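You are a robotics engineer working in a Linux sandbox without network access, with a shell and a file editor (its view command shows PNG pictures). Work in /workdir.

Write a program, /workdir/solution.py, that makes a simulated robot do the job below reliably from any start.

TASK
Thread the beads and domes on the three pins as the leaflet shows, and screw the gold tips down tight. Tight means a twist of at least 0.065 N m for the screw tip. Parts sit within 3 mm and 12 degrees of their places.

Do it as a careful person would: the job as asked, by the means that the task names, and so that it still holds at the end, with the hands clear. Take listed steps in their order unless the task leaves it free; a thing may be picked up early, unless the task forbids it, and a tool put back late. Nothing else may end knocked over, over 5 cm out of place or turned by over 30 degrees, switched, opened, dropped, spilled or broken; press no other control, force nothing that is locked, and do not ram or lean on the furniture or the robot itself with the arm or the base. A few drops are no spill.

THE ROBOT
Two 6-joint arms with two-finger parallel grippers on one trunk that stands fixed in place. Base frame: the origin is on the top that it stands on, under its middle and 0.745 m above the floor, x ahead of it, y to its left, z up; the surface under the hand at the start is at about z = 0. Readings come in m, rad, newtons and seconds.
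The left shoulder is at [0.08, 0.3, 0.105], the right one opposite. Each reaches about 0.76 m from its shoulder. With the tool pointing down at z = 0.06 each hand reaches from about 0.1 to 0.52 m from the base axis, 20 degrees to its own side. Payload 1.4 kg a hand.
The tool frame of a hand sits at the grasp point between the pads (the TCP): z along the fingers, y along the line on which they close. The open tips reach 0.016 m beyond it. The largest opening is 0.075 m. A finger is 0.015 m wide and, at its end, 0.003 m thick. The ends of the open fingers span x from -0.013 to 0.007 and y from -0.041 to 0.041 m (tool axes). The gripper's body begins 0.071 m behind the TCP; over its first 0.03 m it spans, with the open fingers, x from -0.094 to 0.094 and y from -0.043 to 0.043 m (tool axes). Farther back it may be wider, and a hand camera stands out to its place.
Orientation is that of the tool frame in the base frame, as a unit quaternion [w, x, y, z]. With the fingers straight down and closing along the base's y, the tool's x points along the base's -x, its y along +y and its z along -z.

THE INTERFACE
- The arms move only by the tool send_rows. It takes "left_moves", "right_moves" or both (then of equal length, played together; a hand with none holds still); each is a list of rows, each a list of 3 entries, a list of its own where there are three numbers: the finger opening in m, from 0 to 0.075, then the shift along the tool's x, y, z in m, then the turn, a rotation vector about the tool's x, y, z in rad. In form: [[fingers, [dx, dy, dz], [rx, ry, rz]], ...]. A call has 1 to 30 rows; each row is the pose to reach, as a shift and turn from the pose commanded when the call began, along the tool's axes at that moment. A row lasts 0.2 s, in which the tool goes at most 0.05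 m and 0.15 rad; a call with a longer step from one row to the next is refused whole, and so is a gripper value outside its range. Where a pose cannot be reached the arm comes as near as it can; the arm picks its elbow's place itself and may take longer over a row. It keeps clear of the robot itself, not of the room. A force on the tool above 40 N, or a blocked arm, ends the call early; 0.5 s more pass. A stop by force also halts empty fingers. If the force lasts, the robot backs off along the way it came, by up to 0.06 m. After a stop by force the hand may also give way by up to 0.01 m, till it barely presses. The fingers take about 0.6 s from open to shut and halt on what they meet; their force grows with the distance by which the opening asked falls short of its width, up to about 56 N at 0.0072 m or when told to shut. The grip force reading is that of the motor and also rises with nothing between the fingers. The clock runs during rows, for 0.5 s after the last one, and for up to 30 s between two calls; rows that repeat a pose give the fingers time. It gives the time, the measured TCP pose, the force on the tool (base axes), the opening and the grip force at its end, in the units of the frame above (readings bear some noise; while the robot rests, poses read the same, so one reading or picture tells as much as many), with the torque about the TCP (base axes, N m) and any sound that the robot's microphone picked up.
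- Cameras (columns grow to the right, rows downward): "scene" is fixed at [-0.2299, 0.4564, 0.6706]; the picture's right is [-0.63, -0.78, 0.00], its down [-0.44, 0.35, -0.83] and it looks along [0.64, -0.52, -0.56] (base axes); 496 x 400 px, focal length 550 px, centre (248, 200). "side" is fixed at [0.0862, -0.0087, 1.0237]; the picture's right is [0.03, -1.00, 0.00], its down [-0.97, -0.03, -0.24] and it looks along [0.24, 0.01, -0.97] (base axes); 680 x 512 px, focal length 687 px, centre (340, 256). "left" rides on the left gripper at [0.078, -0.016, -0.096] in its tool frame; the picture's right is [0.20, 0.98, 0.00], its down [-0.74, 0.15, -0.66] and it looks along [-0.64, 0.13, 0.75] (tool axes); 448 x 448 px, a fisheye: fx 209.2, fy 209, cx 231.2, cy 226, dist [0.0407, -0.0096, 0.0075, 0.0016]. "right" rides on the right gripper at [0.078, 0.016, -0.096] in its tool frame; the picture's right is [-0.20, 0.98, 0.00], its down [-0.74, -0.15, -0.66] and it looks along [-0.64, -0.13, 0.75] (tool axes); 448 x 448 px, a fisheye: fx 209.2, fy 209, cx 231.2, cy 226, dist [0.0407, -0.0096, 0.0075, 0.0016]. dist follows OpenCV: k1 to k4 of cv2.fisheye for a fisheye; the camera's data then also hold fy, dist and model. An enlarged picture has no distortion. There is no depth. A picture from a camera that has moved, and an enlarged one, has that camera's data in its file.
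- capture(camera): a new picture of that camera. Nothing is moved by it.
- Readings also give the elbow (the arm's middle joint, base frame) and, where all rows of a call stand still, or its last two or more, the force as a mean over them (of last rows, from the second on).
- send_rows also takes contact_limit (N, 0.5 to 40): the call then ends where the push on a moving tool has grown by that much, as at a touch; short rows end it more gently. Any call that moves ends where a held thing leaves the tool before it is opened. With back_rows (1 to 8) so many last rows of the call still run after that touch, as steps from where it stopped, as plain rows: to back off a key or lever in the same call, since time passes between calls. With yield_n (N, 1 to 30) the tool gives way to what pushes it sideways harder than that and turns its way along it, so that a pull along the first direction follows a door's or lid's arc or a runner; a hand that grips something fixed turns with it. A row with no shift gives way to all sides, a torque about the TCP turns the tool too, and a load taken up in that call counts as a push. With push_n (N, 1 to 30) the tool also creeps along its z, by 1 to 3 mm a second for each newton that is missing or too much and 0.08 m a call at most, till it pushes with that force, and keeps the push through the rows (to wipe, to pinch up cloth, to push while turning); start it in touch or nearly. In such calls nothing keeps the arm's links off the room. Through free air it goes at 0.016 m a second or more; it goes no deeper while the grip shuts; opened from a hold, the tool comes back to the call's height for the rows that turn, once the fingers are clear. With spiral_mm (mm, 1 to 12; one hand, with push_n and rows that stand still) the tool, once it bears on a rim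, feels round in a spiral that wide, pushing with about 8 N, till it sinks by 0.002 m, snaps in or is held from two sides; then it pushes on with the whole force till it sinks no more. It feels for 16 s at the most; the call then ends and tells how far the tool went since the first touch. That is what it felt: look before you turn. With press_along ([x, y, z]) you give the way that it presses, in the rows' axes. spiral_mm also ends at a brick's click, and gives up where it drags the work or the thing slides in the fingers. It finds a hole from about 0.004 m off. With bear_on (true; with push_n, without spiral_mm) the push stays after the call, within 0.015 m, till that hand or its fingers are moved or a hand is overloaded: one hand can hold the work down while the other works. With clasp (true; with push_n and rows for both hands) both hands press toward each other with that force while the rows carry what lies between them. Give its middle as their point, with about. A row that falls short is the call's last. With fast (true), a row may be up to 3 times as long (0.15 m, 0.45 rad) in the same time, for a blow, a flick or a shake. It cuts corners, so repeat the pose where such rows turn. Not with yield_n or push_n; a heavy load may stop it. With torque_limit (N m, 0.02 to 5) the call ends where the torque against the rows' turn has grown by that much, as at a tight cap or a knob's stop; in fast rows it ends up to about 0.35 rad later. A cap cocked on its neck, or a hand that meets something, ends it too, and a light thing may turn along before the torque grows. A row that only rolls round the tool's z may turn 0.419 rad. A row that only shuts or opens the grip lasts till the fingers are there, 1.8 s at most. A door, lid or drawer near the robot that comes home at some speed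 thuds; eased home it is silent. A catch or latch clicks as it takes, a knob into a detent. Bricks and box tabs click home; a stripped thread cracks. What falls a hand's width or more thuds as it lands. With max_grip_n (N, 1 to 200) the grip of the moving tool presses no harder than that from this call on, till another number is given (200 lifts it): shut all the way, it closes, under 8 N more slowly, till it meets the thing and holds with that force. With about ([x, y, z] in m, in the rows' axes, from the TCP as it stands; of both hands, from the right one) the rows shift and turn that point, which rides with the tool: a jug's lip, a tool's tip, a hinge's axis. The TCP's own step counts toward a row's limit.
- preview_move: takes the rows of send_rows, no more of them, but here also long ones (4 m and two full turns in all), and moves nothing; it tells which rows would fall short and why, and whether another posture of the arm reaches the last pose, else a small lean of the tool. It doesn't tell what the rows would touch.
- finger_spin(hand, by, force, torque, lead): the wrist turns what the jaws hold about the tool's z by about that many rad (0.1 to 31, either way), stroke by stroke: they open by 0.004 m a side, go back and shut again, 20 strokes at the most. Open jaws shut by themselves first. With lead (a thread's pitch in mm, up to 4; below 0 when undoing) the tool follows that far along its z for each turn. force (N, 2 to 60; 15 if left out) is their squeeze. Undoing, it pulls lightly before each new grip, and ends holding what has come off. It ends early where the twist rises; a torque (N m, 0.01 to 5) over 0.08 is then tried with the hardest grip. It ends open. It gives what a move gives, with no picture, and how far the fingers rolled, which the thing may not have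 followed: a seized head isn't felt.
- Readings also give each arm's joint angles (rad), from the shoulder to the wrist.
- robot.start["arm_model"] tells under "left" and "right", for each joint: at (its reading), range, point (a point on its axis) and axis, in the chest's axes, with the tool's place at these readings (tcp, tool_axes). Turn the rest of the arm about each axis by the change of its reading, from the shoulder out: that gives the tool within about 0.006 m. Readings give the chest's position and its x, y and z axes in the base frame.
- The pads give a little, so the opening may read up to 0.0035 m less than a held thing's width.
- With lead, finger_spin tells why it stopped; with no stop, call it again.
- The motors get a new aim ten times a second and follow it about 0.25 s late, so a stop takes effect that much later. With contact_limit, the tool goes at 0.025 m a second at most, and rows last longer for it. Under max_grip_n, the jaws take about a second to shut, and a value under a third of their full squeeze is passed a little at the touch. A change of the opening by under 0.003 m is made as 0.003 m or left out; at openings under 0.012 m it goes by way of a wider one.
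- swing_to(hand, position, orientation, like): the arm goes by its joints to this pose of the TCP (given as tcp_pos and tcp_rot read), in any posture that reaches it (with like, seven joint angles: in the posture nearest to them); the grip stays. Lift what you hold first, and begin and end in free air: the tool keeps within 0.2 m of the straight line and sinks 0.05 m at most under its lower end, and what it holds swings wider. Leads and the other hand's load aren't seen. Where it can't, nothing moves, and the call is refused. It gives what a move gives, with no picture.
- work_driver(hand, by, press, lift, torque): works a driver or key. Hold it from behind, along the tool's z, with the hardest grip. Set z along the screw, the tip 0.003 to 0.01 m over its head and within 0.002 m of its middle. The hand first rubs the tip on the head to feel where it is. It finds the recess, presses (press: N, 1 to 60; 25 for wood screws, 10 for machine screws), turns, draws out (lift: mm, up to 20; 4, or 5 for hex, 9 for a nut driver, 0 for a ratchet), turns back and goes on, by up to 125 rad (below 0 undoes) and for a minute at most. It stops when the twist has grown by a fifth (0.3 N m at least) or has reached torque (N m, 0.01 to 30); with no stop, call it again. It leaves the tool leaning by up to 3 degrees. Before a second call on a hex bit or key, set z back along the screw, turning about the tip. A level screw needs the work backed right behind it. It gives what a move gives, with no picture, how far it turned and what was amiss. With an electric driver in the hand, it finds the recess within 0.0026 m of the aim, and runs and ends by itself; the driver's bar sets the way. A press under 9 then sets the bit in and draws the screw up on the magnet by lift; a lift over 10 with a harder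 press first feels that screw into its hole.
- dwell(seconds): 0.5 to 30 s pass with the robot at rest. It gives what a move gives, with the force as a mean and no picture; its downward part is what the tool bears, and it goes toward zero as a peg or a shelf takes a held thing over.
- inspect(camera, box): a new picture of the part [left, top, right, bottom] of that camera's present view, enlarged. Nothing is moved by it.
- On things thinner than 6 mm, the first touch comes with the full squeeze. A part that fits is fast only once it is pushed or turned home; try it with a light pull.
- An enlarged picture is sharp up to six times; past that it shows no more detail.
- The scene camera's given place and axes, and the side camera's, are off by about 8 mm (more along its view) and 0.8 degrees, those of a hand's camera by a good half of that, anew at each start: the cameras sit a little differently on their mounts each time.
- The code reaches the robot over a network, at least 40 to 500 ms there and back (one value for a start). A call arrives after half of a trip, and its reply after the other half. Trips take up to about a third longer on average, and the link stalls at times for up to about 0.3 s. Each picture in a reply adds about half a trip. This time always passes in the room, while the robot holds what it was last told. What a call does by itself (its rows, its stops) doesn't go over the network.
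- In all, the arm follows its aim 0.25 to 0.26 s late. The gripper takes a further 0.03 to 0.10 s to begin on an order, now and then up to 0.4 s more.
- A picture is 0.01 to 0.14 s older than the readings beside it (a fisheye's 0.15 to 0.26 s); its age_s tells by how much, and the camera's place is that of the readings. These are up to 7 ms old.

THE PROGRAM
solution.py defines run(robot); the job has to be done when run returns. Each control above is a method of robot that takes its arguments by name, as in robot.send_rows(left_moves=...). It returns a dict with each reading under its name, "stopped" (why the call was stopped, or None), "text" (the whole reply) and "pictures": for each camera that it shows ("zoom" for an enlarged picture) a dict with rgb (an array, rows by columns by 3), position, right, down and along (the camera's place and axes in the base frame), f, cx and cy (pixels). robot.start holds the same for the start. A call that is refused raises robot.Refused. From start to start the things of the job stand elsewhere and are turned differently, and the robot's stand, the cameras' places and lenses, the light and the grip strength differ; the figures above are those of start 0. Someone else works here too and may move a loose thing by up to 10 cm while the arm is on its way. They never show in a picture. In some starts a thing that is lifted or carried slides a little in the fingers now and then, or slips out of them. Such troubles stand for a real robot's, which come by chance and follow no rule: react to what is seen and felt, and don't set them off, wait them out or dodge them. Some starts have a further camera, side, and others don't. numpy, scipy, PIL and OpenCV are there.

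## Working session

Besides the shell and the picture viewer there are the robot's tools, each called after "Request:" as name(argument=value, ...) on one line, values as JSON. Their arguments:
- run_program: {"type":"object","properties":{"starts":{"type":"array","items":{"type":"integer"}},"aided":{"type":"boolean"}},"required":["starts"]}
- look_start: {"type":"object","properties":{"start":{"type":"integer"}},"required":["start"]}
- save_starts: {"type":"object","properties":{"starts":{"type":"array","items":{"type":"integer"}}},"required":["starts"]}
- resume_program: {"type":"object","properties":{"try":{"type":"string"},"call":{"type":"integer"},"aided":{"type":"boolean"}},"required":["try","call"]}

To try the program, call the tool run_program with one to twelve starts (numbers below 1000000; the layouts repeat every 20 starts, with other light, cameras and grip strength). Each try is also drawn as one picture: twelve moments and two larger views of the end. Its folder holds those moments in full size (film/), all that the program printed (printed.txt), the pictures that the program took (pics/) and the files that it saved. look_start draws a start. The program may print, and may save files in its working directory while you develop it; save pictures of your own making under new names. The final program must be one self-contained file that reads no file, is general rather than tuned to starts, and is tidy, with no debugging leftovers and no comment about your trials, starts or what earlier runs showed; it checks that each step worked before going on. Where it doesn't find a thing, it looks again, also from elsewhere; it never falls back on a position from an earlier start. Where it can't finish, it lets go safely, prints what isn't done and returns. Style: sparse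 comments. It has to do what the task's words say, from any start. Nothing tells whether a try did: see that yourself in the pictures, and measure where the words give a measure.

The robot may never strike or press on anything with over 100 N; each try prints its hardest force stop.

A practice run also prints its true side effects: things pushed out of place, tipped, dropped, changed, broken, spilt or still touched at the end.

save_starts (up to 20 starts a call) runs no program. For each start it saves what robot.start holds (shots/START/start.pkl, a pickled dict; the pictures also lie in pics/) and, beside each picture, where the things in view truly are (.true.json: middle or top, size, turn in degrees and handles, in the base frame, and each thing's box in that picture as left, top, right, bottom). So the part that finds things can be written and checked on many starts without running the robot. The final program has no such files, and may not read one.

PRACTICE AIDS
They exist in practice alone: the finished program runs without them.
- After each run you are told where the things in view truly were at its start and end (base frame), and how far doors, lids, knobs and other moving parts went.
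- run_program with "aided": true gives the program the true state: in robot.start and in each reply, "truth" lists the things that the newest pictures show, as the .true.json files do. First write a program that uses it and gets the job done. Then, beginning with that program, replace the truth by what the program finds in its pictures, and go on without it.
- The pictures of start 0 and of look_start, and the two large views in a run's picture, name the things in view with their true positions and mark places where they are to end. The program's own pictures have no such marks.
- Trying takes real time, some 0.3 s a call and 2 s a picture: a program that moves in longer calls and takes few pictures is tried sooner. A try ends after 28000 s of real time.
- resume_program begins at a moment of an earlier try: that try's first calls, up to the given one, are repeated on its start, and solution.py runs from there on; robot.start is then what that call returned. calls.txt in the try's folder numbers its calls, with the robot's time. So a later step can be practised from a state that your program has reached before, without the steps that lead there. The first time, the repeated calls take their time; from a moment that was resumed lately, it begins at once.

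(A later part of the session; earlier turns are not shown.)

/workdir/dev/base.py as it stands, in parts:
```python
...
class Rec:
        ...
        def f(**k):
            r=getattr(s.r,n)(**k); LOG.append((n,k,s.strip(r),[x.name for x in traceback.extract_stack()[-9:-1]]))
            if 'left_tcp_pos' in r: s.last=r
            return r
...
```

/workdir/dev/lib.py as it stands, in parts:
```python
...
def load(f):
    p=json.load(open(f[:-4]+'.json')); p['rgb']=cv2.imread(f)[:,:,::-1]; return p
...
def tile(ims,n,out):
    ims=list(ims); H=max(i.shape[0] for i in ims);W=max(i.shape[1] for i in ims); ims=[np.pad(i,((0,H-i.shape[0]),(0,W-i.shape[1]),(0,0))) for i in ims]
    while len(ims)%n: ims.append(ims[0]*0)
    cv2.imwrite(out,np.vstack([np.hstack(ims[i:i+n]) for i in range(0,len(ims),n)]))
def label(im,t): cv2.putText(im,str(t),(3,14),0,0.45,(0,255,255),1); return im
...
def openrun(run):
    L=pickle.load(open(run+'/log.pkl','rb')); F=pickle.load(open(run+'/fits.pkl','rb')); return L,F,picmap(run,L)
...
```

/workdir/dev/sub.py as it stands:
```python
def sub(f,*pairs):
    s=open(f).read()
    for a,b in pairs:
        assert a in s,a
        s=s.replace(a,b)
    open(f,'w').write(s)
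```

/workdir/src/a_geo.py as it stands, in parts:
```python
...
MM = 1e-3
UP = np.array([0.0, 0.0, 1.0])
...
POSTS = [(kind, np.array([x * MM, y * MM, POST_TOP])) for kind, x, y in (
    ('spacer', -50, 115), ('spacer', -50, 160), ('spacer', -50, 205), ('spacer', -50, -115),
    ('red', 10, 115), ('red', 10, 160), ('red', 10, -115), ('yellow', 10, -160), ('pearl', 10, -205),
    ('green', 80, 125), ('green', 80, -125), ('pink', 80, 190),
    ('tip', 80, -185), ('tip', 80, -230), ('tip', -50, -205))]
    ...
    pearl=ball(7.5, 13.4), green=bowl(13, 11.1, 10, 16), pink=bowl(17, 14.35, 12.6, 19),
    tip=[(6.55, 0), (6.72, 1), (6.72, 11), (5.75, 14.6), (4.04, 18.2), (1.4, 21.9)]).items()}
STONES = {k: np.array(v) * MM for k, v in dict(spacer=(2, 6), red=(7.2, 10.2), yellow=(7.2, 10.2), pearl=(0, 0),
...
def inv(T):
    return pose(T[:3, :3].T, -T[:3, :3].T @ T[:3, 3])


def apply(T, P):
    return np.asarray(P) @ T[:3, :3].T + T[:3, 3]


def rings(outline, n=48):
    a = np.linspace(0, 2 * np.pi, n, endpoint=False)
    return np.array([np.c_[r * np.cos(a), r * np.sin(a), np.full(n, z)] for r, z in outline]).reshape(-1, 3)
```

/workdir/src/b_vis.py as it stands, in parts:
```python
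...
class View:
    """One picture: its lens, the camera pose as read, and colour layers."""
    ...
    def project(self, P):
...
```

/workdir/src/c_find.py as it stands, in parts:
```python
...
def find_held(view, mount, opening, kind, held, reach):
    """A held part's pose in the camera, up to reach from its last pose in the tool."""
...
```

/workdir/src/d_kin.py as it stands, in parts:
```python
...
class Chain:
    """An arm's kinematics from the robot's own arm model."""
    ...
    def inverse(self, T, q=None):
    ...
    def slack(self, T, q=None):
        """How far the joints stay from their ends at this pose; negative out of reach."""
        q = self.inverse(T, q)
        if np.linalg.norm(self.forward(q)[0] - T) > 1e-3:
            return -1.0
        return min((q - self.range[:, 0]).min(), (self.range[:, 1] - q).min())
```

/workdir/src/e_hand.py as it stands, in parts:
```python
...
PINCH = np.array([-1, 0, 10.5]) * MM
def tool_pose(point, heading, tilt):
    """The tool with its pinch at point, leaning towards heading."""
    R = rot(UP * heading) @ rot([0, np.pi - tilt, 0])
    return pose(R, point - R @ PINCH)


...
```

```bash
cd /workdir && cat dev/base.py dev/common.py dev/e8.py dev/e9.py dev/mk.sh dev/lib.py dev/show.py dev/sub.py
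```

```text
# ======== dev only
import pickle, time, os, traceback
np.set_printoptions(precision=2,suppress=True,linewidth=200)
LOG=[]; FITS=[]
class Rec:
    def __init__(s,robot): s.r=robot; s.start=robot.start; s.last=robot.start; s.Refused=robot.Refused; LOG.append(('start',{},s.strip(robot.start),None))
    def strip(s,r):
        d=dict(r); d['pictures']={c:{k:v for k,v in p.items() if k!='rgb'} for c,p in r.get('pictures',{}).items()}; return d
    def __getattr__(s,n):
        def f(**k):
            r=getattr(s.r,n)(**k); LOG.append((n,k,s.strip(r),[x.name for x in traceback.extract_stack()[-9:-1]]))
            if 'left_tcp_pos' in r: s.last=r
            return r
        return f
def save(): pickle.dump(LOG,open('log.pkl','wb')); pickle.dump(FITS,open('fits.pkl','wb'))
_fi=Fit.__init__
def _fit(s,view,T,*a,**k):
    _fi(s,view,T,*a,**k); FITS.append(dict(call=len(LOG)-1,T0=T,by=[x.name for x in traceback.extract_stack()[-5:-1]],**s.__dict__))
Fit.__init__=_fit
def say(*a):
    open('notes.txt','a').write(' '.join(str(x) for x in (len(LOG)-1,'t=%.0f'%next((l[2]['time_s'] for l in LOG[::-1] if 'time_s' in l[2]),0))+a)+'\n')
GRIP_AT={k:v*MM for k,v in dict(spacer=4.5,red=8.7,yellow=8.7,pearl=6.7,green=12.5,pink=15.5,tip=8).items()}
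def fq(): return '%.2f/%d'%(FITS[-1]['share'],FITS[-1]['count'])
def heldinfo(h):
    k,T=h.held; return (apply(T,UP*GRIP_AT[k])-PINCH)*1e3,np.degrees(np.arcsin(T[:2,2])),'w %.1f'%(h.width*1e3),fq()
def pick(h,part,tilt):
    kind,foot=part; az=h.bearing(foot); p=foot+UP*GRIP_AT[kind]; h.opening=2*RADIUS[kind]+0.02
    now=apply(h.tool(),PINCH)
    h.go(tool_pose(np.r_[p[:2],max(now[2],0.12)],az,tilt),tool_pose(p+UP*0.04,az,tilt)); h.look()
    h.go(tool_pose(p+UP*0.001,az,tilt),pace=0.01)
    for k in range(4):
        h.look(doubt=0.05); e=p-apply(h.tool(),PINCH); say(kind,'at grasp',rot(-UP*az)@e*1e3,fq())
        if np.abs(e).max()<1.5*MM: break
        h.shift(e,0.5*MM)
    h.grip(0,20); say('closed',h.width*1e3,h.robot.last[h.side+'_finger_force'],h.robot.last[h.side+'_wrist_force'])
    h.look(doubt=0.03); h.kit.waiting=[q for q in h.kit.waiting if q is not part]
    h.held=kind,inv(h.tool())@pose(rot(UP*az),foot); say('ref',*heldinfo(h))
    h.check_held(reach=2*MM); say('onpost',*heldinfo(h))
    T=h.tool(); h.go(pose(t=UP*0.03)@T,pace=0.005)
    h.check_held(); say('lifted',*heldinfo(h))
def aim(h,pin,az):
    top=PINS[pin]; kind=h.held[0]; now=h.part()[:3,3]
    h.go(h.holding(np.r_[now[:2],top[2]+0.025],h.bearing(now)),h.holding(top+UP*0.02,az)); h.look(); say('hover',rot(-UP*az)@(h.part()[:3,3]-top)*1e3,fq())
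    h.go(h.holding(top+UP*0.005,az),pace=0.005)
    for k in range(5):
        e=near(h,pin,az,'near')
        if np.hypot(*e[:2])<0.5*MM and e[2]<7*MM: break
        h.shift(np.r_[-e[:2],np.clip(e[2],2*MM,5*MM)-e[2]],0.25*MM)
    return e
def near(h,pin,az,txt):
    top=PINS[pin]; kind=h.held[0]; e0=h.part()[:3,3]-top
    v=h.look(np.r_[apply(h.part(),CLOUDS[kind]),[[0,top[1],0.02]]],0.03); q=fq(); h.check_held(v)
    e=h.part()[:3,3]-top; say(txt,'pred',rot(-UP*az)@e0*1e3,'seen',rot(-UP*az)@e*1e3,'lean',np.degrees(h.part()[:2,2]),q,'held',*heldinfo(h)); return e
def setup(rb,sides=('left','right')):
    kit=Kit(); H={s:Hand(rb,s,kit) for s in('left','right')}
    for s,sg in(('left',1),('right',-1)):
        h=H[s]; h.swing(tool_pose(np.array([0.30,0.3*sg,0.22]),-0.2*sg,0.35))
        if s not in sides: continue
        h.opening=0.035
        h.follow([h.chain.inverse(tool_pose(np.array([0.25,0.2*sg,0.22]),-0.5*sg,0.3),h.q)],0.035)
        say(s,h.calibrate(),h.survey())
    return kit,H

def restore(rb,run,call,side):
    L=pickle.load(open(f'/workdir/runs/{run}/log.pkl','rb')); st=L[0][2]; now=rb.start
    for p in st['pictures'].values(): p['rgb']=np.zeros((448,448,3))
    rb.start=st; kit=Kit(); h=Hand(rb,side,kit); S=pickle.load(open(f'/workdir/runs/{run}/state{call}.pkl','rb')); kit.T=S.pop('K'); h.__dict__.update(S); return kit,h
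def text(r): return ' | '.join(l for l in r['text'].split('\n') if not l.startswith(('left_','chest','time_s','right_elbow','right_tcp_rot')))
GRIP_AT={k:v*MM for k,v in dict(spacer=4.5,red=8.7,yellow=8.7,pearl=6.7,green=12.5,pink=15.5,tip=8).items()}
def fq(): return '%.2f/%d'%(FITS[-1]['share'],FITS[-1]['count'])
def heldinfo(h):
    k,T=h.held; return (apply(T,UP*GRIP_AT[k])-PINCH)*1e3,np.degrees(np.arcsin(T[:2,2])),'w %.1f'%(h.width*1e3),fq()
def pick(h,part,tilt):
    kind,foot=part; az=h.bearing(foot); p=foot+UP*GRIP_AT[kind]; h.opening=2*RADIUS[kind]+0.02
    now=apply(h.tool(),PINCH)
    h.go(tool_pose(np.r_[p[:2],max(now[2],0.12)],az,tilt),tool_pose(p+UP*0.04,az,tilt)); h.look()
    h.go(tool_pose(p+UP*0.001,az,tilt),pace=0.01)
    for k in range(4):
        h.look(doubt=0.05); e=p-apply(h.tool(),PINCH); say(kind,'at grasp',rot(-UP*az)@e*1e3,fq())
        if np.abs(e).max()<1.5*MM: break
        h.shift(e,0.5*MM)
    h.grip(0,20); say('closed',h.width*1e3,h.robot.last[h.side+'_finger_force'],h.robot.last[h.side+'_wrist_force'])
    h.look(doubt=0.03); h.kit.waiting=[q for q in h.kit.waiting if q is not part]
    h.held=kind,inv(h.tool())@pose(rot(UP*az),foot); say('ref',*heldinfo(h))
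    h.check_held(reach=2*MM); say('onpost',*heldinfo(h))
    T=h.tool(); h.go(pose(t=UP*0.03)@T,pace=0.005)
    h.check_held(); say('lifted',*heldinfo(h))
def aim(h,pin,az):
    top=PINS[pin]; kind=h.held[0]; now=h.part()[:3,3]
    h.go(h.holding(np.r_[now[:2],top[2]+0.025],h.bearing(now)),h.holding(top+UP*0.02,az)); h.look(); say('hover',rot(-UP*az)@(h.part()[:3,3]-top)*1e3,fq())
    h.go(h.holding(top+UP*0.005,az),pace=0.005)
    for k in range(5):
        e=near(h,pin,az,'near')
        if np.hypot(*e[:2])<0.5*MM and e[2]<7*MM: break
        h.shift(np.r_[-e[:2],np.clip(e[2],2*MM,5*MM)-e[2]],0.25*MM)
    return e
def near(h,pin,az,txt):
    top=PINS[pin]; kind=h.held[0]; e0=h.part()[:3,3]-top
    v=h.look(np.r_[apply(h.part(),CLOUDS[kind]),[[0,top[1],0.02]]],0.03); q=fq(); h.check_held(v)
    e=h.part()[:3,3]-top; say(txt,'pred',rot(-UP*az)@e0*1e3,'seen',rot(-UP*az)@e*1e3,'lean',np.degrees(h.part()[:2,2]),q,'held',*heldinfo(h)); return e
def setup(rb,sides=('left','right')):
    kit=Kit(); H={s:Hand(rb,s,kit) for s in('left','right')}
    for s,sg in(('left',1),('right',-1)):
        h=H[s]; h.swing(tool_pose(np.array([0.30,0.3*sg,0.22]),-0.2*sg,0.35))
        if s not in sides: continue
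        h.opening=0.035
        h.follow([h.chain.inverse(tool_pose(np.array([0.25,0.2*sg,0.22]),-0.5*sg,0.3),h.q)],0.035)
        say(s,h.calibrate(),h.survey())
    return kit,H
def run(robot):
    rb=Rec(robot)
    try:
        kit,H=setup(rb,('right',)); h=H['right']; pin='right'; top=PINS[pin]; az=h.bearing(top)
        for i in (3,6,10,12):
            kind=POSTS[i][0]; pick(h,POSTS[i],0.4 if kind!='tip' else 0.2); e=aim(h,pin,az)
            h.sink(e[2]+(8 if kind!='tip' else 4)*MM); say('F',rb.last['right_wrist_force']); near(h,pin,az,'sunk')
            pickle.dump({k:v for k,v in h.__dict__.items() if k not in('robot','kit','chain','lens')}|dict(K=kit.T),open(f'state{len(LOG)-1}.pkl','wb'))
            h.grip(2*RADIUS[kind]+0.012); h.held=None; kit.stacks[pin].append((kind,kit.seat(pin)))
            h.go(pose(t=UP*0.035)@h.tool(),pace=0.015); h.picture(apply(h.mount@inv(h.tool()),np.array([top+UP*0.02,top-UP*0.05])))
    except Exception: say(traceback.format_exc())
    save()
def run(robot):
    rb=Rec(robot)
    try:
        say(list(robot.start.keys()))
        kit,h=restore(rb,'013_start0',299,'right'); pin='right'; top=PINS[pin]; az=h.bearing(top)
        for i in (3,6,10): kit.stacks[pin].append((POSTS[i][0],kit.seat(pin)))
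        kit.waiting=[p for i,p in enumerate(POSTS) if i not in(3,6,10,12)]
        for d in (6,6):
            h.sink(d*MM); say('F',rb.last['right_wrist_force']); near(h,pin,az,'sunk')
        for by in (1.5,3.14,6.28):
            r=h.note(rb.finger_spin(hand='right',by=by,force=15,lead=1.0)); say(text(r))
            v=h.look(np.array([top+UP*0.025,top-UP*0.06]),0.05); say('pinch',rot(-UP*az)@(apply(h.tool(),PINCH)-top)*1e3,fq(),[t for t in LOG[-1][2]['truth'] if t['centre'][2]>0.07])
    except Exception: say(traceback.format_exc())
    save()
#!/bin/sh
cd /workdir; cat src/[a-z]_*.py dev/base.py $(for f in "$@"; do echo dev/$f.py; done) > solution.py; python3 -c "exec(open('solution.py').read())" && echo built
import sys,json,glob,pickle,os
import numpy as np, cv2
np.set_printoptions(precision=2,suppress=True,linewidth=220)
for f in sorted(glob.glob('/workdir/src/[a-z]_*.py')): exec(open(f).read())
def load(f):
    p=json.load(open(f[:-4]+'.json')); p['rgb']=cv2.imread(f)[:,:,::-1]; return p
def draw(view,fit,k=2,T=None):
    im=cv2.resize(view.rgb[:,:,::-1].astype(np.uint8),None,fx=k,fy=k,interpolation=cv2.INTER_CUBIC)
    if hasattr(fit,'P'):
        uv=view.project(apply(fit.T,fit.P))
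        for u,h in zip(uv,fit.hit): cv2.circle(im,tuple(int(x) for x in ((u+0.5)*k-0.5)*16),int(8*k),(0,255,0) if h else (255,0,255),-1,cv2.LINE_AA,4)
    return im
def tile(ims,n,out):
    ims=list(ims); H=max(i.shape[0] for i in ims);W=max(i.shape[1] for i in ims); ims=[np.pad(i,((0,H-i.shape[0]),(0,W-i.shape[1]),(0,0))) for i in ims]
    while len(ims)%n: ims.append(ims[0]*0)
    cv2.imwrite(out,np.vstack([np.hstack(ims[i:i+n]) for i in range(0,len(ims),n)]))
def label(im,t): cv2.putText(im,str(t),(3,14),0,0.45,(0,255,255),1); return im
def quat2R(q): return Rot.from_quat([q[1],q[2],q[3],q[0]]).as_matrix()
def picfile(run,i):
    g=glob.glob(f'{run}/pics/{i:03d}_*.png'); return g[0] if g else None
def greyof(v,T):
    g=np.array([[x,y,FELT] for x in np.linspace(-.09,.14,12) for y in np.linspace(-.26,.26,24)]); uv=v.project(apply(T,g)); uv=uv[v.shows(uv)]
    return np.median(chroma(v.colours(uv[None])[0]),0)
def picmap(run,L):
    fs=sorted([f for f in glob.glob(f'{run}/pics/*.png') if not os.path.basename(f).startswith('000_')],key=lambda f:int(os.path.basename(f).split('_')[0]))
    idx=[i for i,l in enumerate(L) if i>0 and l[0] in('capture','inspect')]
    return dict(zip(idx,fs))
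def openrun(run):
    L=pickle.load(open(run+'/log.pkl','rb')); F=pickle.load(open(run+'/fits.pkl','rb')); return L,F,picmap(run,L)
class O:
    def __init__(s,d): s.__dict__.update(d)
exec(open('/workdir/dev/lib.py').read())
# show.py run ncols width calls... : pictures at or just before these calls with their fits
run=sys.argv[1]; L,F,PM=openrun(run); n,w=int(sys.argv[2]),int(sys.argv[3]); ims=[]
for a in sys.argv[4:]:
    raw=a.endswith('r'); c=max(i for i in PM if i<=int(a.rstrip('r'))); v=View(load(PM[c])); k=w/v.size[0]
    im=cv2.resize(v.rgb[:,:,::-1].astype(np.uint8),None,fx=k,fy=k,interpolation=cv2.INTER_CUBIC)
    for f in F:
        if f['call']==c and 'P' in f and not raw:
            for u,h in zip(v.project(apply(f['T'],f['P'])),f['hit']): cv2.circle(im,tuple(int(x) for x in ((u+0.5)*k-0.5)*16),int(10*k),(0,255,0) if h else (255,0,255),-1,cv2.LINE_AA,4)
    ims.append(label(im,c))
tile(ims,n,'/workdir/viz/a.png')
def sub(f,*pairs):
    s=open(f).read()
    for a,b in pairs:
        assert a in s,a
        s=s.replace(a,b)
    open(f,'w').write(s)
```

```bash
cd /workdir && ls runs/014_start0 runs/014_start0/film runs/014_start0/pics | head -60; cat runs/014_start0/notes.txt | cut -c1-900; tail -20 runs/013_start0/notes.txt | cut -c1-250; cat runs/014_start0/printed.txt | cut -c1-600 | head -40
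```

```text
runs/014_start0:
calls.txt
film
film.png
fits.pkl
log.pkl
notes.txt
pics
printed.txt
solution.py

runs/014_start0/film:
00_0s.png
01_22s.png
02_38s.png
03_60s.png
04_78s.png
05_101s.png
06_119s.png
07_149s.png
08_175s.png
09_218s.png
10_255s.png
11_417s.png

runs/014_start0/pics:
338_zoom.json
338_zoom.png
340_zoom.json
340_zoom.png
342_zoom.json
342_zoom.png
345_zoom.json
345_zoom.png
348_zoom.json
348_zoom.png
350_zoom.json
350_zoom.png
352_zoom.json
352_zoom.png
354_zoom.json
354_zoom.png
0 t=270 ['stopped', 'text', 'time_s', 'left_tcp_pos', 'left_tcp_rot', 'left_wrist_force', 'left_mean force', 'left_wrist_torque', 'left_grip_width', 'left_finger_force', 'left_joint angles', 'left_elbow', 'right_tcp_pos', 'right_tcp_rot', 'right_wrist_force', 'right_mean force', 'right_wrist_torque', 'right_grip_width', 'right_finger_force', 'right_joint angles', 'right_elbow', 'chest position', 'chest axes', 'truth', 'pictures', 'arm_model']
1 t=271 F [-5.8, -4.7, 0.2]
2 t=271 sunk pred [ 0.17 -0.18 -0.49] seen [ 0.35 -0.2  -0.35] lean [1.48 0.78] 0.78/170 held [-1.87 -0.21  1.98] [-7.38  0.69] w 12.5 0.80/52
3 t=273 F [-5.5, -3.7, 0.7]
4 t=273 sunk pred [ 0.51 -0.18 -1.07] seen [ 0.82 -0.41 -0.8 ] lean [2.06 0.87] 0.76/164 held [-1.87 -0.21  1.98] [-7.38  0.67] w 12.5 0.78/51
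5 t=280 right_tcp_pos: [0.3631, -0.0629, 0.1097] | right_wrist_force: [4.7, 3.3, 2.4] | right_mean force: [4.62, 2.96, 2.46] | right_wrist_torque: [-0.05, 0.03, 0.05] | right_grip_width: 0.0216 | right_finger_force: 0.1 | right_joint angles: [0.541, 0.386, 0.0, 1.429, 1.241, 1.548, 1.349] | fingers rolled: 1.501 | strokes: 2
6 t=280 pinch [ 4.4  -1.51  3.66] 0.64/133 [{'name': 'small dome', 'centre': [0.359, -0.068, 0.079], 'size': [0.026, 0.026, 0.016], 'yaw': -73.0, 'tilt': 1, 'foot_top_z': [0.071, 0.087]}, {'name': 'screw tip', 'centre': [0.36, -0.068, 0.101], 'size': [0.013, 0.013, 0.022], 'yaw': -150.0, 'tilt': 1, 'foot_top_z': [0.09, 0.112]}, {'name': 'lumba bar', 'centre': [0.356, -0.023, 0.076], 'size': [0.11, 0.012, 0.12], 'yaw': -86.0, 'tilt': 1, 'foot_top_z': [0.016, 0.136]}]
7 t=346 right_tcp_pos: [0.3627, -0.0598, 0.064] | right_wrist_force: [-1.0, -0.9, 1.6] | right_mean force: [-1.01, -0.39, 1.38] | right_wrist_torque: [0.02, 0.07, 0.08] | right_grip_width: 0.075 | right_finger_force: 0.2 | right_joint angles: [0.548, 0.293, 0.0, 1.751, 1.007, 1.524, 2.049] | fingers rolled: 0.035 | strokes: 2
8 t=346 pinch [  4.5    0.   -42.48] 0.63/191 [{'name': 'small dome', 'centre': [0.36, -0.067, 0.079], 'size': [0.026, 0.026, 0.016], 'yaw': -74.0, 'tilt': 0, 'foot_top_z': [0.071, 0.087]}, {'name': 'screw tip', 'centre': [0.36, -0.068, 0.101], 'size': [0.013, 0.013, 0.022], 'yaw': -151.0, 'tilt': 0, 'foot_top_z': [0.09, 0.112]}, {'name': 'lumba bar', 'centre': [0.357, -0.023, 0.076], 'size': [0.11, 0.012, 0.12], 'yaw': -86.0, 'tilt': 0, 'foot_top_z': [0.016, 0.136]}]
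9 t=411 right_tcp_pos: [0.359, -0.0601, 0.0529] | right_wrist_force: [-2.8, -2.3, -0.4] | right_mean force: [-4.11, -1.7, 0.1] | right_wrist_torque: [0.02, 0.0, 0.08] | right_grip_width: 0.075 | right_finger_force: 0.1 | right_joint angles: [0.548, 0.314, 0.0, 1.768, 0.993, 1.51, 2.046] | fingers rolled: 0.052 | strokes: 3
17 t=417 pinch [  0.61   1.5  -54.01] 0.61/216 [{'name': 'small dome', 'centre': [0.36, -0.067, 0.079], 'size': [0.026, 0.026, 0.016], 'yaw': -74.0, 'tilt': 0, 'foot_top_z': [0.071, 0.087]}, {'name': 'screw tip', 'centre': [0.36, -0.068, 0.101], 'size': [0.013, 0.013, 0.022], 'yaw': -151.0, 'tilt': 0, 'foot_top_z': [0.09, 0.112]}, {'name': 'lumba bar', 'centre': [0.357, -0.023, 0.076], 'size': [0.11, 0.012, 0.12], 'yaw': -86.0, 'tilt': 0, 'foot_top_z': [0.016, 0.136]}]
179 t=162 closed 24.9 16.7 [-4.9, -0.6, -0.4]
187 t=167 ref [ 0.57 -0.17  0.47] [-22.83   0.6 ] w 24.9 0.94/251
195 t=173 onpost [ 1.02  0.06 -0.33] [-23.48   0.76] w 24.9 0.84/185
197 t=175 lifted [ 1.27  0.04 -0.59] [-23.6    0.56] w 24.9 0.96/214
199 t=178 hover [ 0.96  4.19 20.71] 0.92/472
208 t=186 near pred [0.76 1.17 5.04] seen [0.7  1.31 4.24] lean [ 0.35 -0.19] 0.79/279 held [ 1.22  0.05 -0.55] [-23.74   0.5 ] w 24.9 1.00/122
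222 t=199 near pred [-0.15 -0.17  3.45] seen [-0.14 -0.23  3.91] lean [0.25 0.24] 0.81/273 held [ 1.23  0.05 -0.56] [-23.7    0.49] w 24.9 0.99/123
223 t=201 F [-5.2, -4.6, 1.7]
226 t=202 sunk pred [-0.08 -0.23 -1.82] seen [-0.15 -0.03 -8.13] lean [1.59 1.87] 0.83/247 held [ 1.25  0.06 -0.62] [-23.64   0.77] w 24.9 0.98/128
248 t=223 tip at grasp [ 1.13 -0.19 -1.47] 0.98/205
250 t=226 closed 12.5 16.6 [0.1, 0.2, 0.8]
251 t=226 ref [-0.6  -0.21  1.6 ] [-11.38   0.02] w 12.5 0.97/187
252 t=226 onpost [-1.83 -0.2   1.95] [-7.45  0.46] w 12.5 0.71/60
254 t=230 lifted [-1.87 -0.22  1.97] [-7.08  0.69] w 12.5 0.75/64
256 t=233 hover [-0.9  -0.8  15.83] 0.94/533
265 t=240 near pred [ 1.72 -0.78  4.72] seen [ 1.88 -1.08  4.09] lean [0.41 0.58] 0.77/185 held [-1.85 -0.21  1.95] [-7.64  0.76] w 12.5 0.80/49
281 t=256 near pred [ 0.33 -0.24  3.62] seen [ 0.37 -0.51  4.13] lean [0.93 0.63] 0.77/184 held [-1.83 -0.21  1.96] [-7.76  0.71] w 12.5 0.79/49
290 t=262 near pred [ 0.21 -0.02  4.13] seen [ 0.34 -0.14  4.17] lean [0.98 0.48] 0.77/188 held [-1.84 -0.21  1.97] [-7.75  0.65] w 12.5 0.79/49
291 t=264 F [-6.3, -3.5, -0.5]
299 t=270 sunk pred [ 0.15 -0.14 -1.27] seen [ 0.35 -0.18 -0.39] lean [1.42 0.78] 0.76/167 held [-1.86 -0.21  1.97] [-7.39  0.69] w 12.5 0.80/52
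```

```bash
cd /workdir && python3 -c "
import json
t=json.load(open('shots/0/pics/000_scene.true.json')) if __import__('os').path.exists('shots/0/pics/000_scene.true.json') else None
print(json.dumps(t)[:5000])
"; ls shots/0 shots/0/pics
```

```text
{"time_s": 0.0, "things": [{"name": "spacer bead", "centre": [0.298, 0.088, 0.023], "size": [0.013, 0.013, 0.008], "yaw": -86.0, "tilt": 0, "foot_top_z": [0.019, 0.027], "box": [213, 296, 221, 305]}, {"name": "silk bead", "centre": [0.357, 0.092, 0.028], "size": [0.019, 0.018, 0.017], "yaw": -86.0, "tilt": 0, "foot_top_z": [0.019, 0.036], "box": [189, 274, 200, 285]}, {"name": "small dome", "centre": [0.427, 0.107, 0.027], "size": [0.026, 0.026, 0.016], "yaw": -86.0, "tilt": 0, "foot_top_z": [0.019, 0.035], "box": [157, 254, 173, 268]}, {"name": "spacer bead", "centre": [0.294, 0.133, 0.023], "size": [0.013, 0.013, 0.008], "yaw": -86.0, "tilt": 0, "foot_top_z": [0.019, 0.027], "box": [191, 310, 200, 318]}, {"name": "silk bead", "centre": [0.354, 0.137, 0.028], "size": [0.019, 0.018, 0.017], "yaw": -86.0, "tilt": 0, "foot_top_z": [0.019, 0.036], "box": [167, 286, 179, 298]}, {"name": "small dome", "centre": [0.444, -0.142, 0.027], "size": [0.026, 0.026, 0.016], "yaw": -86.0, "tilt": 0, "foot_top_z": [0.019, 0.035], "box": [260, 200, 273, 212]}, {"name": "spacer bead", "centre": [0.291, 0.178, 0.023], "size": [0.013, 0.013, 0.008], "yaw": -86.0, "tilt": 0, "foot_top_z": [0.019, 0.027], "box": [168, 324, 177, 333]}, {"name": "silk bead", "centre": [0.377, -0.182, 0.028], "size": [0.019, 0.018, 0.017], "yaw": -86.0, "tilt": 0, "foot_top_z": [0.019, 0.036], "box": [298, 210, 308, 220]}, {"name": "pearl bead", "centre": [0.38, -0.227, 0.026], "size": [0.015, 0.015, 0.013], "yaw": -86.0, "tilt": 0, "foot_top_z": [0.019, 0.032], "box":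 [315, 204, 322, 211]}, {"name": "silk bead", "centre": [0.374, -0.137, 0.028], "size": [0.019, 0.018, 0.017], "yaw": -86.0, "tilt": 0, "foot_top_z": [0.019, 0.036], "box": [283, 220, 293, 229]}, {"name": "spacer bead", "centre": [0.314, -0.142, 0.023], "size": [0.013, 0.013, 0.008], "yaw": -86.0, "tilt": 0, "foot_top_z": [0.019, 0.027], "box": [307, 237, 314, 244]}, {"name": "large dome", "centre": [0.422, 0.172, 0.028], "size": [0.034, 0.033, 0.019], "yaw": -86.0, "tilt": 0, "foot_top_z": [0.019, 0.038]}, {"name": "screw tip", "centre": [0.449, -0.202, 0.03], "size": [0.013, 0.013, 0.022], "yaw": -86.0, "tilt": 0, "foot_top_z": [0.019, 0.041], "box": [283, 190, 290, 200]}, {"name": "screw tip", "centre": [0.452, -0.247, 0.03], "size": [0.013, 0.013, 0.022], "yaw": -86.0, "tilt": 0, "foot_top_z": [0.019, 0.041], "box": [298, 182, 305, 192]}, {"name": "screw tip", "centre": [0.32, -0.231, 0.03], "size": [0.013, 0.013, 0.022], "yaw": -86.0, "tilt": 0, "foot_top_z": [0.019, 0.041], "box": [338, 214, 345, 225]}, {"name": "orange t-shirt", "centre": [0.347, 0.417, 0.032], "corners": [[0.243, 0.46, 0.004], [0.403, 0.302, 0.008], [0.449, 0.379, 0.002], [0.27, 0.511, 0.004]], "top_z": 0.111, "own_corners": [[0.269, 0.407, 0.001], [0.34, 0.42, 0.001], [0.403, 0.322, 0.001], [0.287, 0.489, 0.001]], "lies_open": 0.2, "neck": [0.433, 0.4, 0.005], "box": [0, 321, 79, 400]}]}
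shots/0:
pics
start.pkl

shots/0/pics:
000_left.json
000_left.png
000_left.true.json
000_right.json
000_right.png
000_right.true.json
000_scene.json
000_scene.png
000_scene.true.json
000_side.json
000_side.png
000_side.true.json
```

```bash
cd /workdir && rm -f viz/a.png; python3 - <<'E'
exec(open('dev/lib.py').read())
fs=sorted(glob.glob('runs/014_start0/pics/*.png'))
tile([label(cv2.resize(cv2.imread(f),(440,440)),f[-12:]) for f in fs[:6]],3,'viz/a.png')
E
```

```text
(no output)
```

View /workdir/viz/a.png

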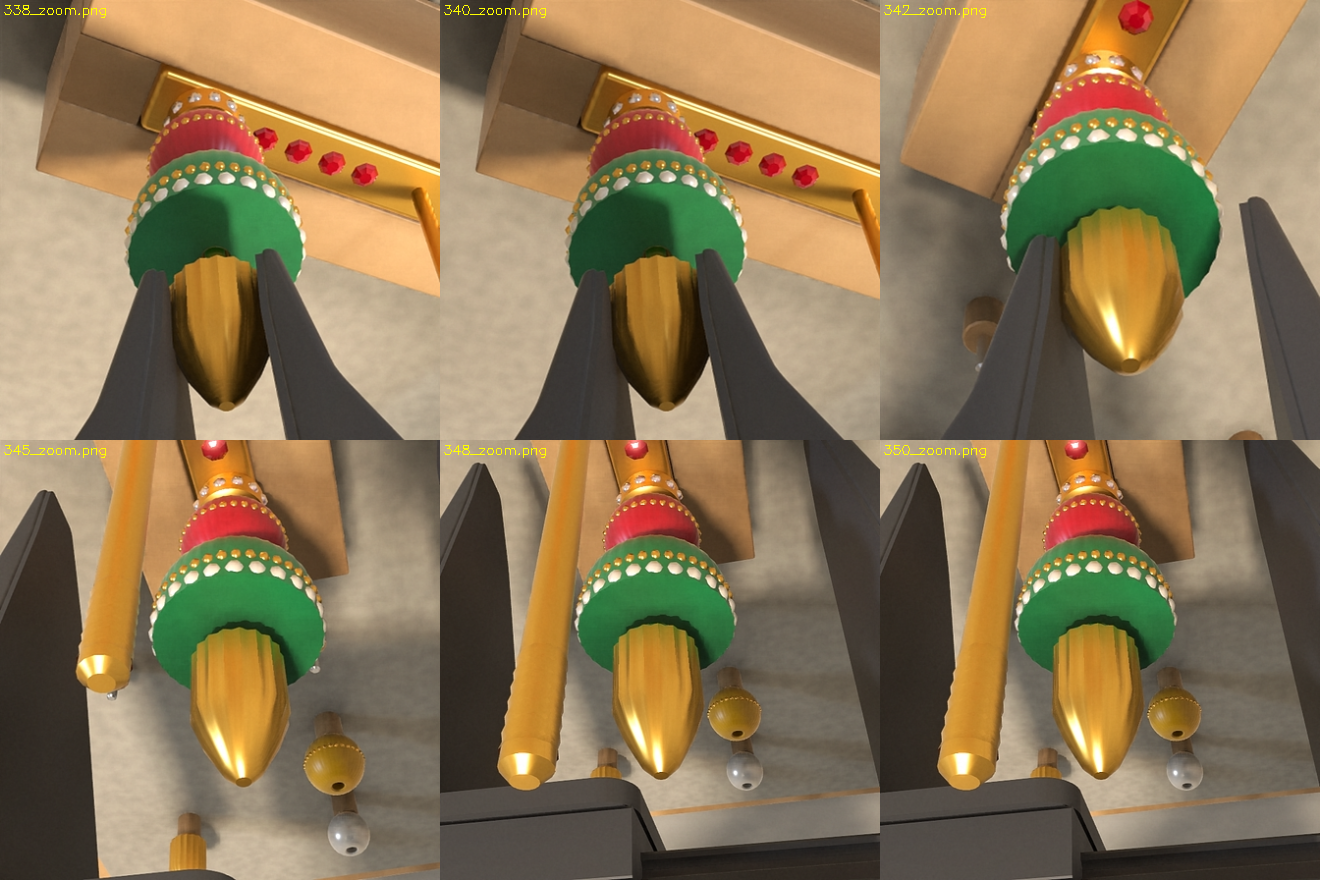

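```bash
cd /workdir && rm -f viz/a.png; python3 dev/show.py runs/013_start0 2 680 252 252r 254 299; python3 - <<'E'
exec(open('dev/lib.py').read())
L,F,PM=openrun('runs/013_start0')
ch=Chain(L[0][2],'right'); print(ch.points*1e3, ch.axes, ch.at, ch.range, ch.tool)
E
```

```text
[[  59.9 -300.1   64. ]
 [  79.9 -299.9  104.9]
 [ 192.9 -298.7  343.5]
 [ 444.2 -296.   364.4]
 [ 482.7 -295.6  289.9]
 [ 442.8 -295.6  255.2]] [[ 0.    0.    1.  ]
 [-0.01  1.    0.  ]
 [-0.01  1.    0.  ]
 [-0.01  1.    0.  ]
 [-1.   -0.01  0.01]
 [-0.01  0.01 -1.  ]] [0.01 0.44 1.29 1.43 1.56 0.01] [[-2.58  3.02]
 [-1.54  2.06]
 [ 0.03  3.05]
 [-1.54  1.54]
 [ 0.03  3.11]
 [-2.06  2.06]] [[-1.    0.   -0.01  0.4 ]
 [ 0.    1.    0.01 -0.29]
 [ 0.01  0.01 -1.    0.12]
 [ 0.    0.    0.    1.  ]]
```

View /workdir/viz/a.png

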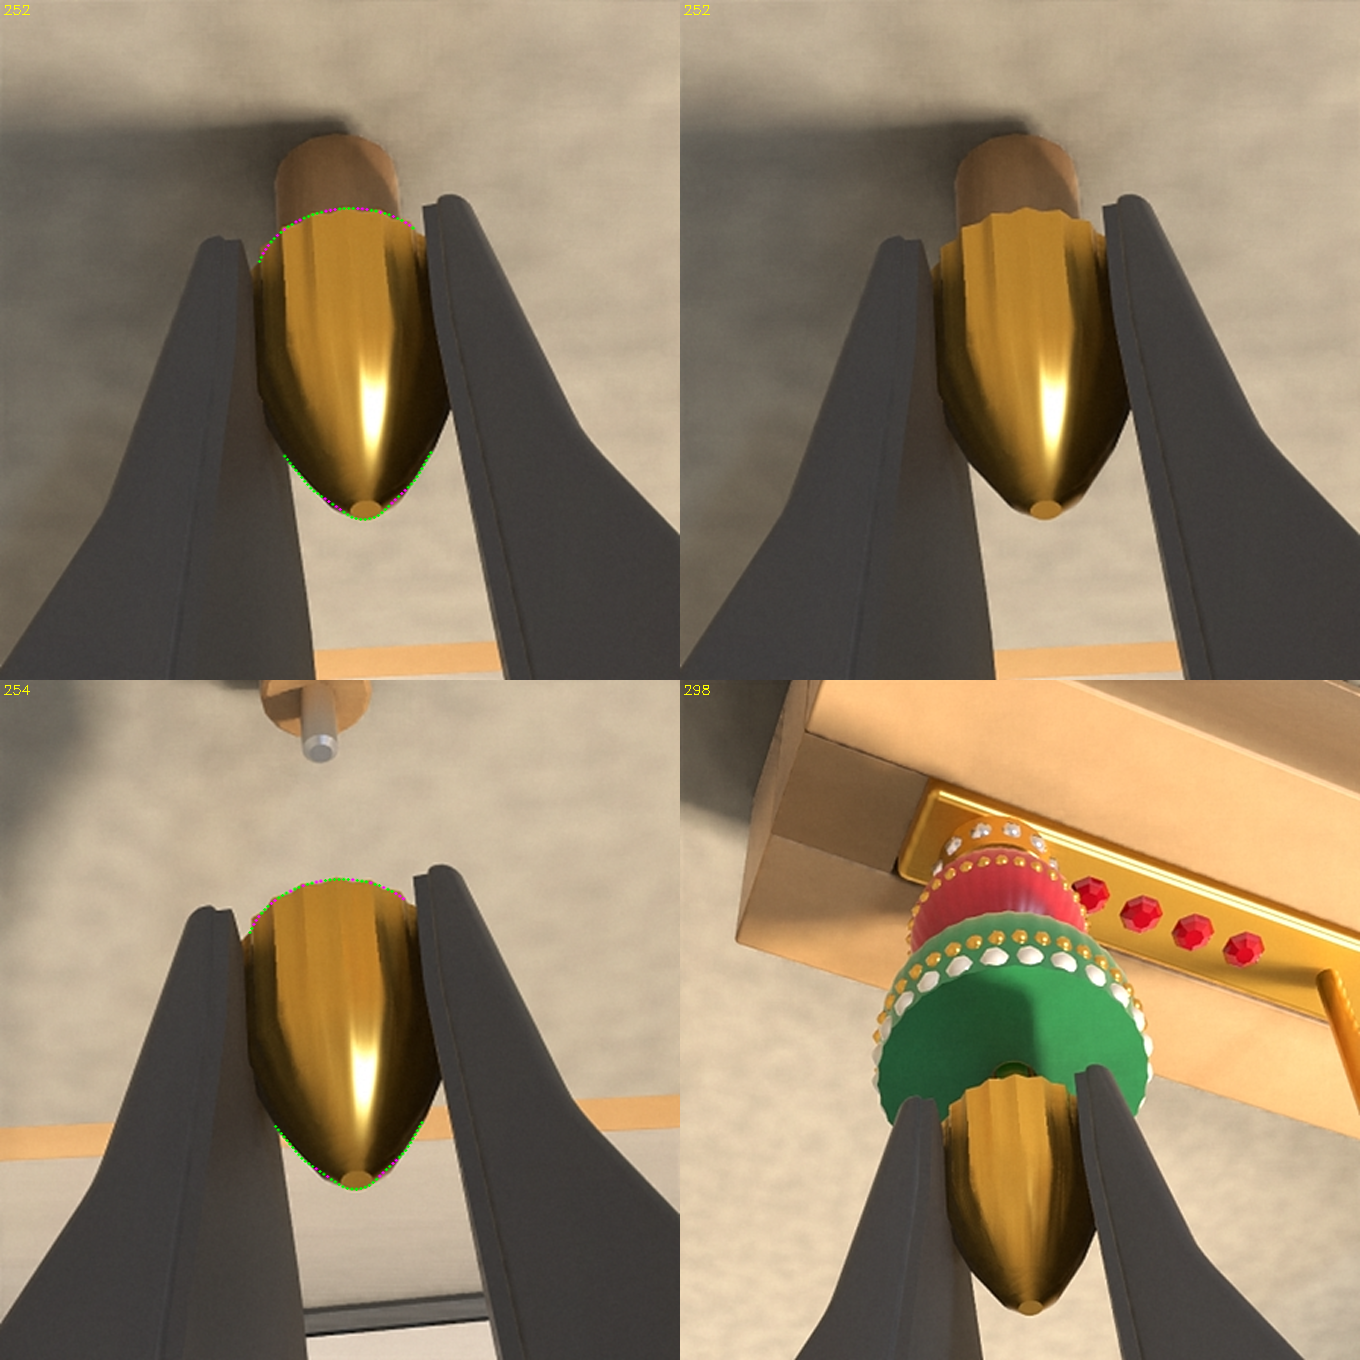

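```bash
cd /workdir && rm -f viz/a.png; cat > dev/t14.py <<'E'
exec(open('dev/lib.py').read())
L,F,PM=openrun('runs/013_start0')
f=[f for f in F if f['call']==251][-1]
v0=View(load(PM[251])); v=View(load(PM[252]))
print(np.abs(v0.read-v.read).max())
T=inv(v.read)@v0.read@f['T']
foot=POSTS[12][1]
k=1300/v.size[0]
im=cv2.resize(v.rgb[:,:,::-1].astype(np.uint8),None,fx=k,fy=k,interpolation=cv2.INTER_CUBIC)
def ring(r,z,c):
    uv=v.project(apply(T,rings([(r*MM,z*MM)],96)+foot))
    for u in uv: cv2.circle(im,tuple(int(x) for x in ((u+0.5)*k-0.5)*16),14,c,-1,cv2.LINE_AA,4)
for r,z in [(6.55,0),(6.72,11),(5.75,14.6),(4.04,18.2),(1.0,22)]: ring(r,z,(255,0,0))
ring(4.5,-9,(0,255,0))
cv2.imwrite('viz/a.png',im[150:1100,350:1000])
E
python3 dev/t14.py
```

```text
0.0
```

View /workdir/viz/a.png

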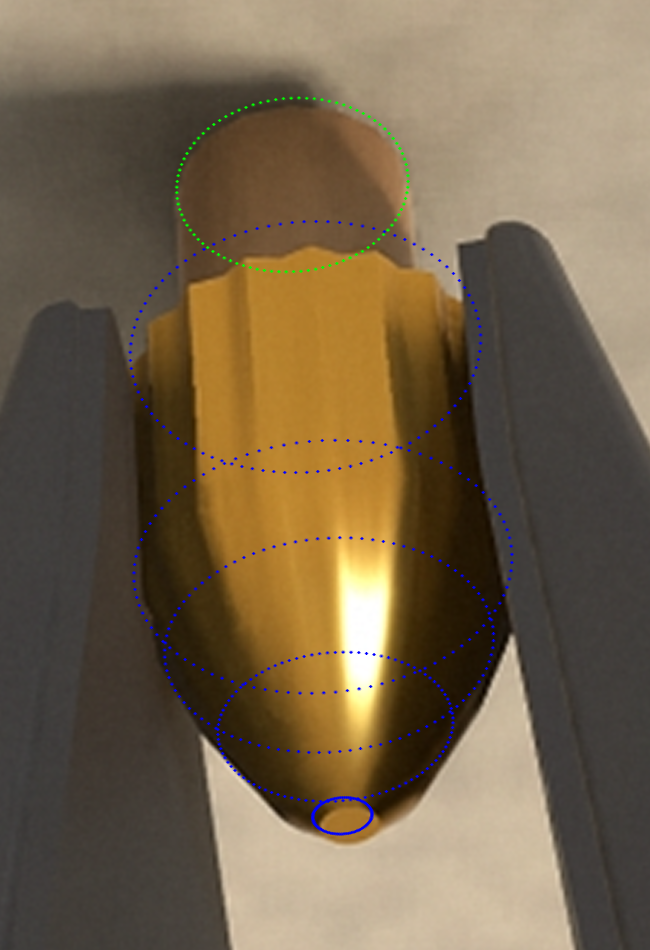

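```bash
cd /workdir && python3 - <<'E'
exec(open('dev/sub.py').read())
sub('src/a_geo.py',("tip=[(6.55, 0), (6.72, 1), (6.72, 11), (5.75, 14.6), (4.04, 18.2), (1.4, 21.9)]","tip=[(5, 0), (6.45, 1.1), (6.72, 11), (5.85, 14.6), (4.15, 18.2), (2.6, 20.4), (1, 22)]"))
E
cat dev/t8.py; cat > dev/t15.py <<'E'
exec(open('dev/lib.py').read())
L,F,PM=openrun('runs/013_start0')
ch=Chain(L[0][2],'right')
S=pickle.load(open('runs/013_start0/state299.pkl','rb'))
print(S.keys())
for c in (252,254,298):
    v=View(load(PM[c])); fit=find_held(v,S['mount'],0.0125,'tip',S['held'][1],3*MM); H=inv(S['mount'])@fit.T
    print(c,fit.share,(apply(H,UP*0.008)-PINCH)*1e3,np.degrees(np.arcsin(H[:2,2])))
for p in ([0.36,-0.068,0.1],[0.356,-0.023,0.14],[0.27,-0.03,0.1]):
  p=np.array(p); d=p-ch.points[0]; az=np.arctan2(d[1],d[0]); print(p,np.hypot(*d[:2]))
  for tilt in (0,0.1,0.2,0.3):
    q=ch.inverse(tool_pose(p,az,tilt)); out=[]
    for sg in (-1,1):
        qq=q
        for a in np.arange(0.1,1.61,0.1):
            T=tool_pose(p,az+sg*a,tilt); s=ch.slack(T,qq); qq=ch.inverse(T,qq)
            if round(a,1) in (0.8,1.6): out.append((sg*round(a,1),qq-q,s))
    print('tilt',tilt,q)
    for o in out[:2]: print('    %.1f'%o[0],o[1],'%.2f'%o[2])
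E
python3 dev/t15.py
```

```text
exec(open('/workdir/dev/lib.py').read())
def kit_truth(s):
    th={}
    for c in('scene','side'):
        f=f'shots/{s}/pics/000_{c}.true.json'
        if os.path.exists(f):
            for t in json.load(open(f))['things']: th[tuple(t['centre'])]=t
    P=[t for t in th.values() if t['name'] in('spacer bead','silk bead','pearl bead','small dome','large dome','screw tip')]
    c=np.mean([t['centre'] for t in P],0); R=rot(UP*np.radians(P[0]['yaw']+90)); o=c+R@[-0.0133,0.0183,0]; o[2]=0
    return pose(R,o),len(P)
def mint(C,p,m):
    b=C.points[0]; az=np.arctan2(*(p-b)[1::-1]); ok=[t for t in range(-10,50,2) if C.slack(pose(rot(UP*az)@rot([0,np.pi-np.radians(t),0]),p))>m]
    return (ok[0],ok[-1]) if ok else None
if __name__=='__main__':
  for s in range(20):
    K,n=kit_truth(s); st=pickle.load(open(f'shots/{s}/start.pkl','rb')); C={h:Chain(st,h) for h in('left','right')}
    out=[]
    for h,sg in(('left',1),('right',-1)):
        r=[np.linalg.norm(apply(K,p)[:2]-C[h].points[0][:2]) for k,p in POSTS if p[1]*sg>0]
        out.append('%s parts %.2f-%.2f'%(h[0],min(r),max(r)))
        for name,top in PINS.items():
            p=apply(K,top); out.append('%s %.2f %s/%s'%(name[0],np.linalg.norm(p[:2]-C[h].points[0][:2]),(mint(C[h],p+[0,0,0.015],0.0)or[0])[0],(mint(C[h],p+[0,0,0.045],0.1)or[99])[0]))
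    print(s,n,K[:2,3],' | '.join(out))
dict_keys(['side', 'q', 'link', 'drag', 'sag', 'jolt', 'read', 'width', 'aim', 'opening', 'errors', 'held', 'grey', 'mount', 'drawn_mount', 'K'])
252 0.7294117647058823 [-1.07 -0.2   1.9 ] [-12.92   0.42]
254 0.6823529411764706 [-1.12 -0.21  1.94] [-12.79   0.51]
298 0.859375 [-1.07 -0.2   1.93] [-12.83   0.47]
[ 0.36 -0.07  0.1 ] 0.37938162844291756
tilt 0 [0.66 0.61 1.08 1.45 1.57 0.  ]
    -0.8 [-0.08 -0.06  0.09 -0.03 -0.    0.72] 0.12
    -1.6 [-0.11 -0.19  0.29 -0.1  -0.    1.49] 0.19
tilt 0.1 [0.66 0.5  1.25 1.3  1.57 0.  ]
    -0.8 [-0.05 -0.02  0.03  0.02  0.07  0.75] 0.22
    -1.6 [-0.07 -0.08  0.11  0.06  0.1   1.53] 0.18
tilt 0.2 [0.66 0.39 1.41 1.15 1.57 0.  ]
    -0.8 [-0.01  0.01 -0.02  0.06  0.14  0.78] 0.32
    -1.6 [-0.02  0.03 -0.05  0.22  0.2   1.58] 0.16
tilt 0.3 [0.66 0.28 1.55 1.01 1.57 0.  ]
    -0.8 [ 0.02  0.04 -0.06  0.11  0.22  0.8 ] 0.42
    -1.6 [ 0.03  0.14 -0.21  0.38  0.3   1.63] 0.15
[ 0.36 -0.02  0.14] 0.4055362129329512
tilt 0 [0.75 0.92 0.37 1.85 1.57 0.  ]
    -0.8 [-0.07 -0.15  0.28 -0.13 -0.    0.73] -0.18
    -1.6 [-0.11 -0.35  0.61 -0.27 -0.    1.49] -0.05
tilt 0.1 [0.75 0.68 0.8  1.57 1.57 0.  ]
    -0.8 [-0.04 -0.03  0.06  0.01  0.07  0.75] -0.03
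    -1.6 [-0.06 -0.11  0.17  0.03  0.1   1.54] -0.06
tilt 0.2 [0.75 0.53 1.04 1.38 1.57 0.  ]
    -0.8 [-0.01  0.01 -0.02  0.07  0.14  0.78] 0.09
    -1.6 [-0.02  0.04 -0.07  0.23  0.2   1.58] -0.07
tilt 0.3 [0.75 0.41 1.23 1.21 1.57 0.  ]
    -0.8 [ 0.02  0.05 -0.08  0.12  0.22  0.8 ] 0.21
    -1.6 [ 0.03  0.18 -0.28  0.42  0.3   1.63] -0.09
[ 0.27 -0.03  0.1 ] 0.34219295726241944
tilt 0 [0.91 0.44 1.34 1.36 1.57 0.  ]
    -0.8 [-0.08 -0.05  0.07 -0.02 -0.    0.72] 0.20
    -1.6 [-0.13 -0.17  0.23 -0.06 -0.    1.47] 0.24
tilt 0.1 [0.91 0.34 1.47 1.23 1.57 0.  ]
    -0.8 [-0.05 -0.02  0.03  0.02  0.07  0.75] 0.29
    -1.6 [-0.07 -0.07  0.09  0.07  0.1   1.53] 0.23
tilt 0.2 [0.91 0.24 1.6  1.1  1.57 0.  ]
    -0.8 [-0.01  0.01 -0.01  0.06  0.14  0.78] 0.37
    -1.6 [-0.02  0.03 -0.04  0.22  0.2   1.58] 0.22
tilt 0.3 [0.91 0.14 1.72 0.97 1.57 0.  ]
    -0.8 [ 0.02  0.04 -0.05  0.11  0.22  0.8 ] 0.45
    -1.6 [ 0.03  0.13 -0.18  0.36  0.3   1.64] 0.20
```

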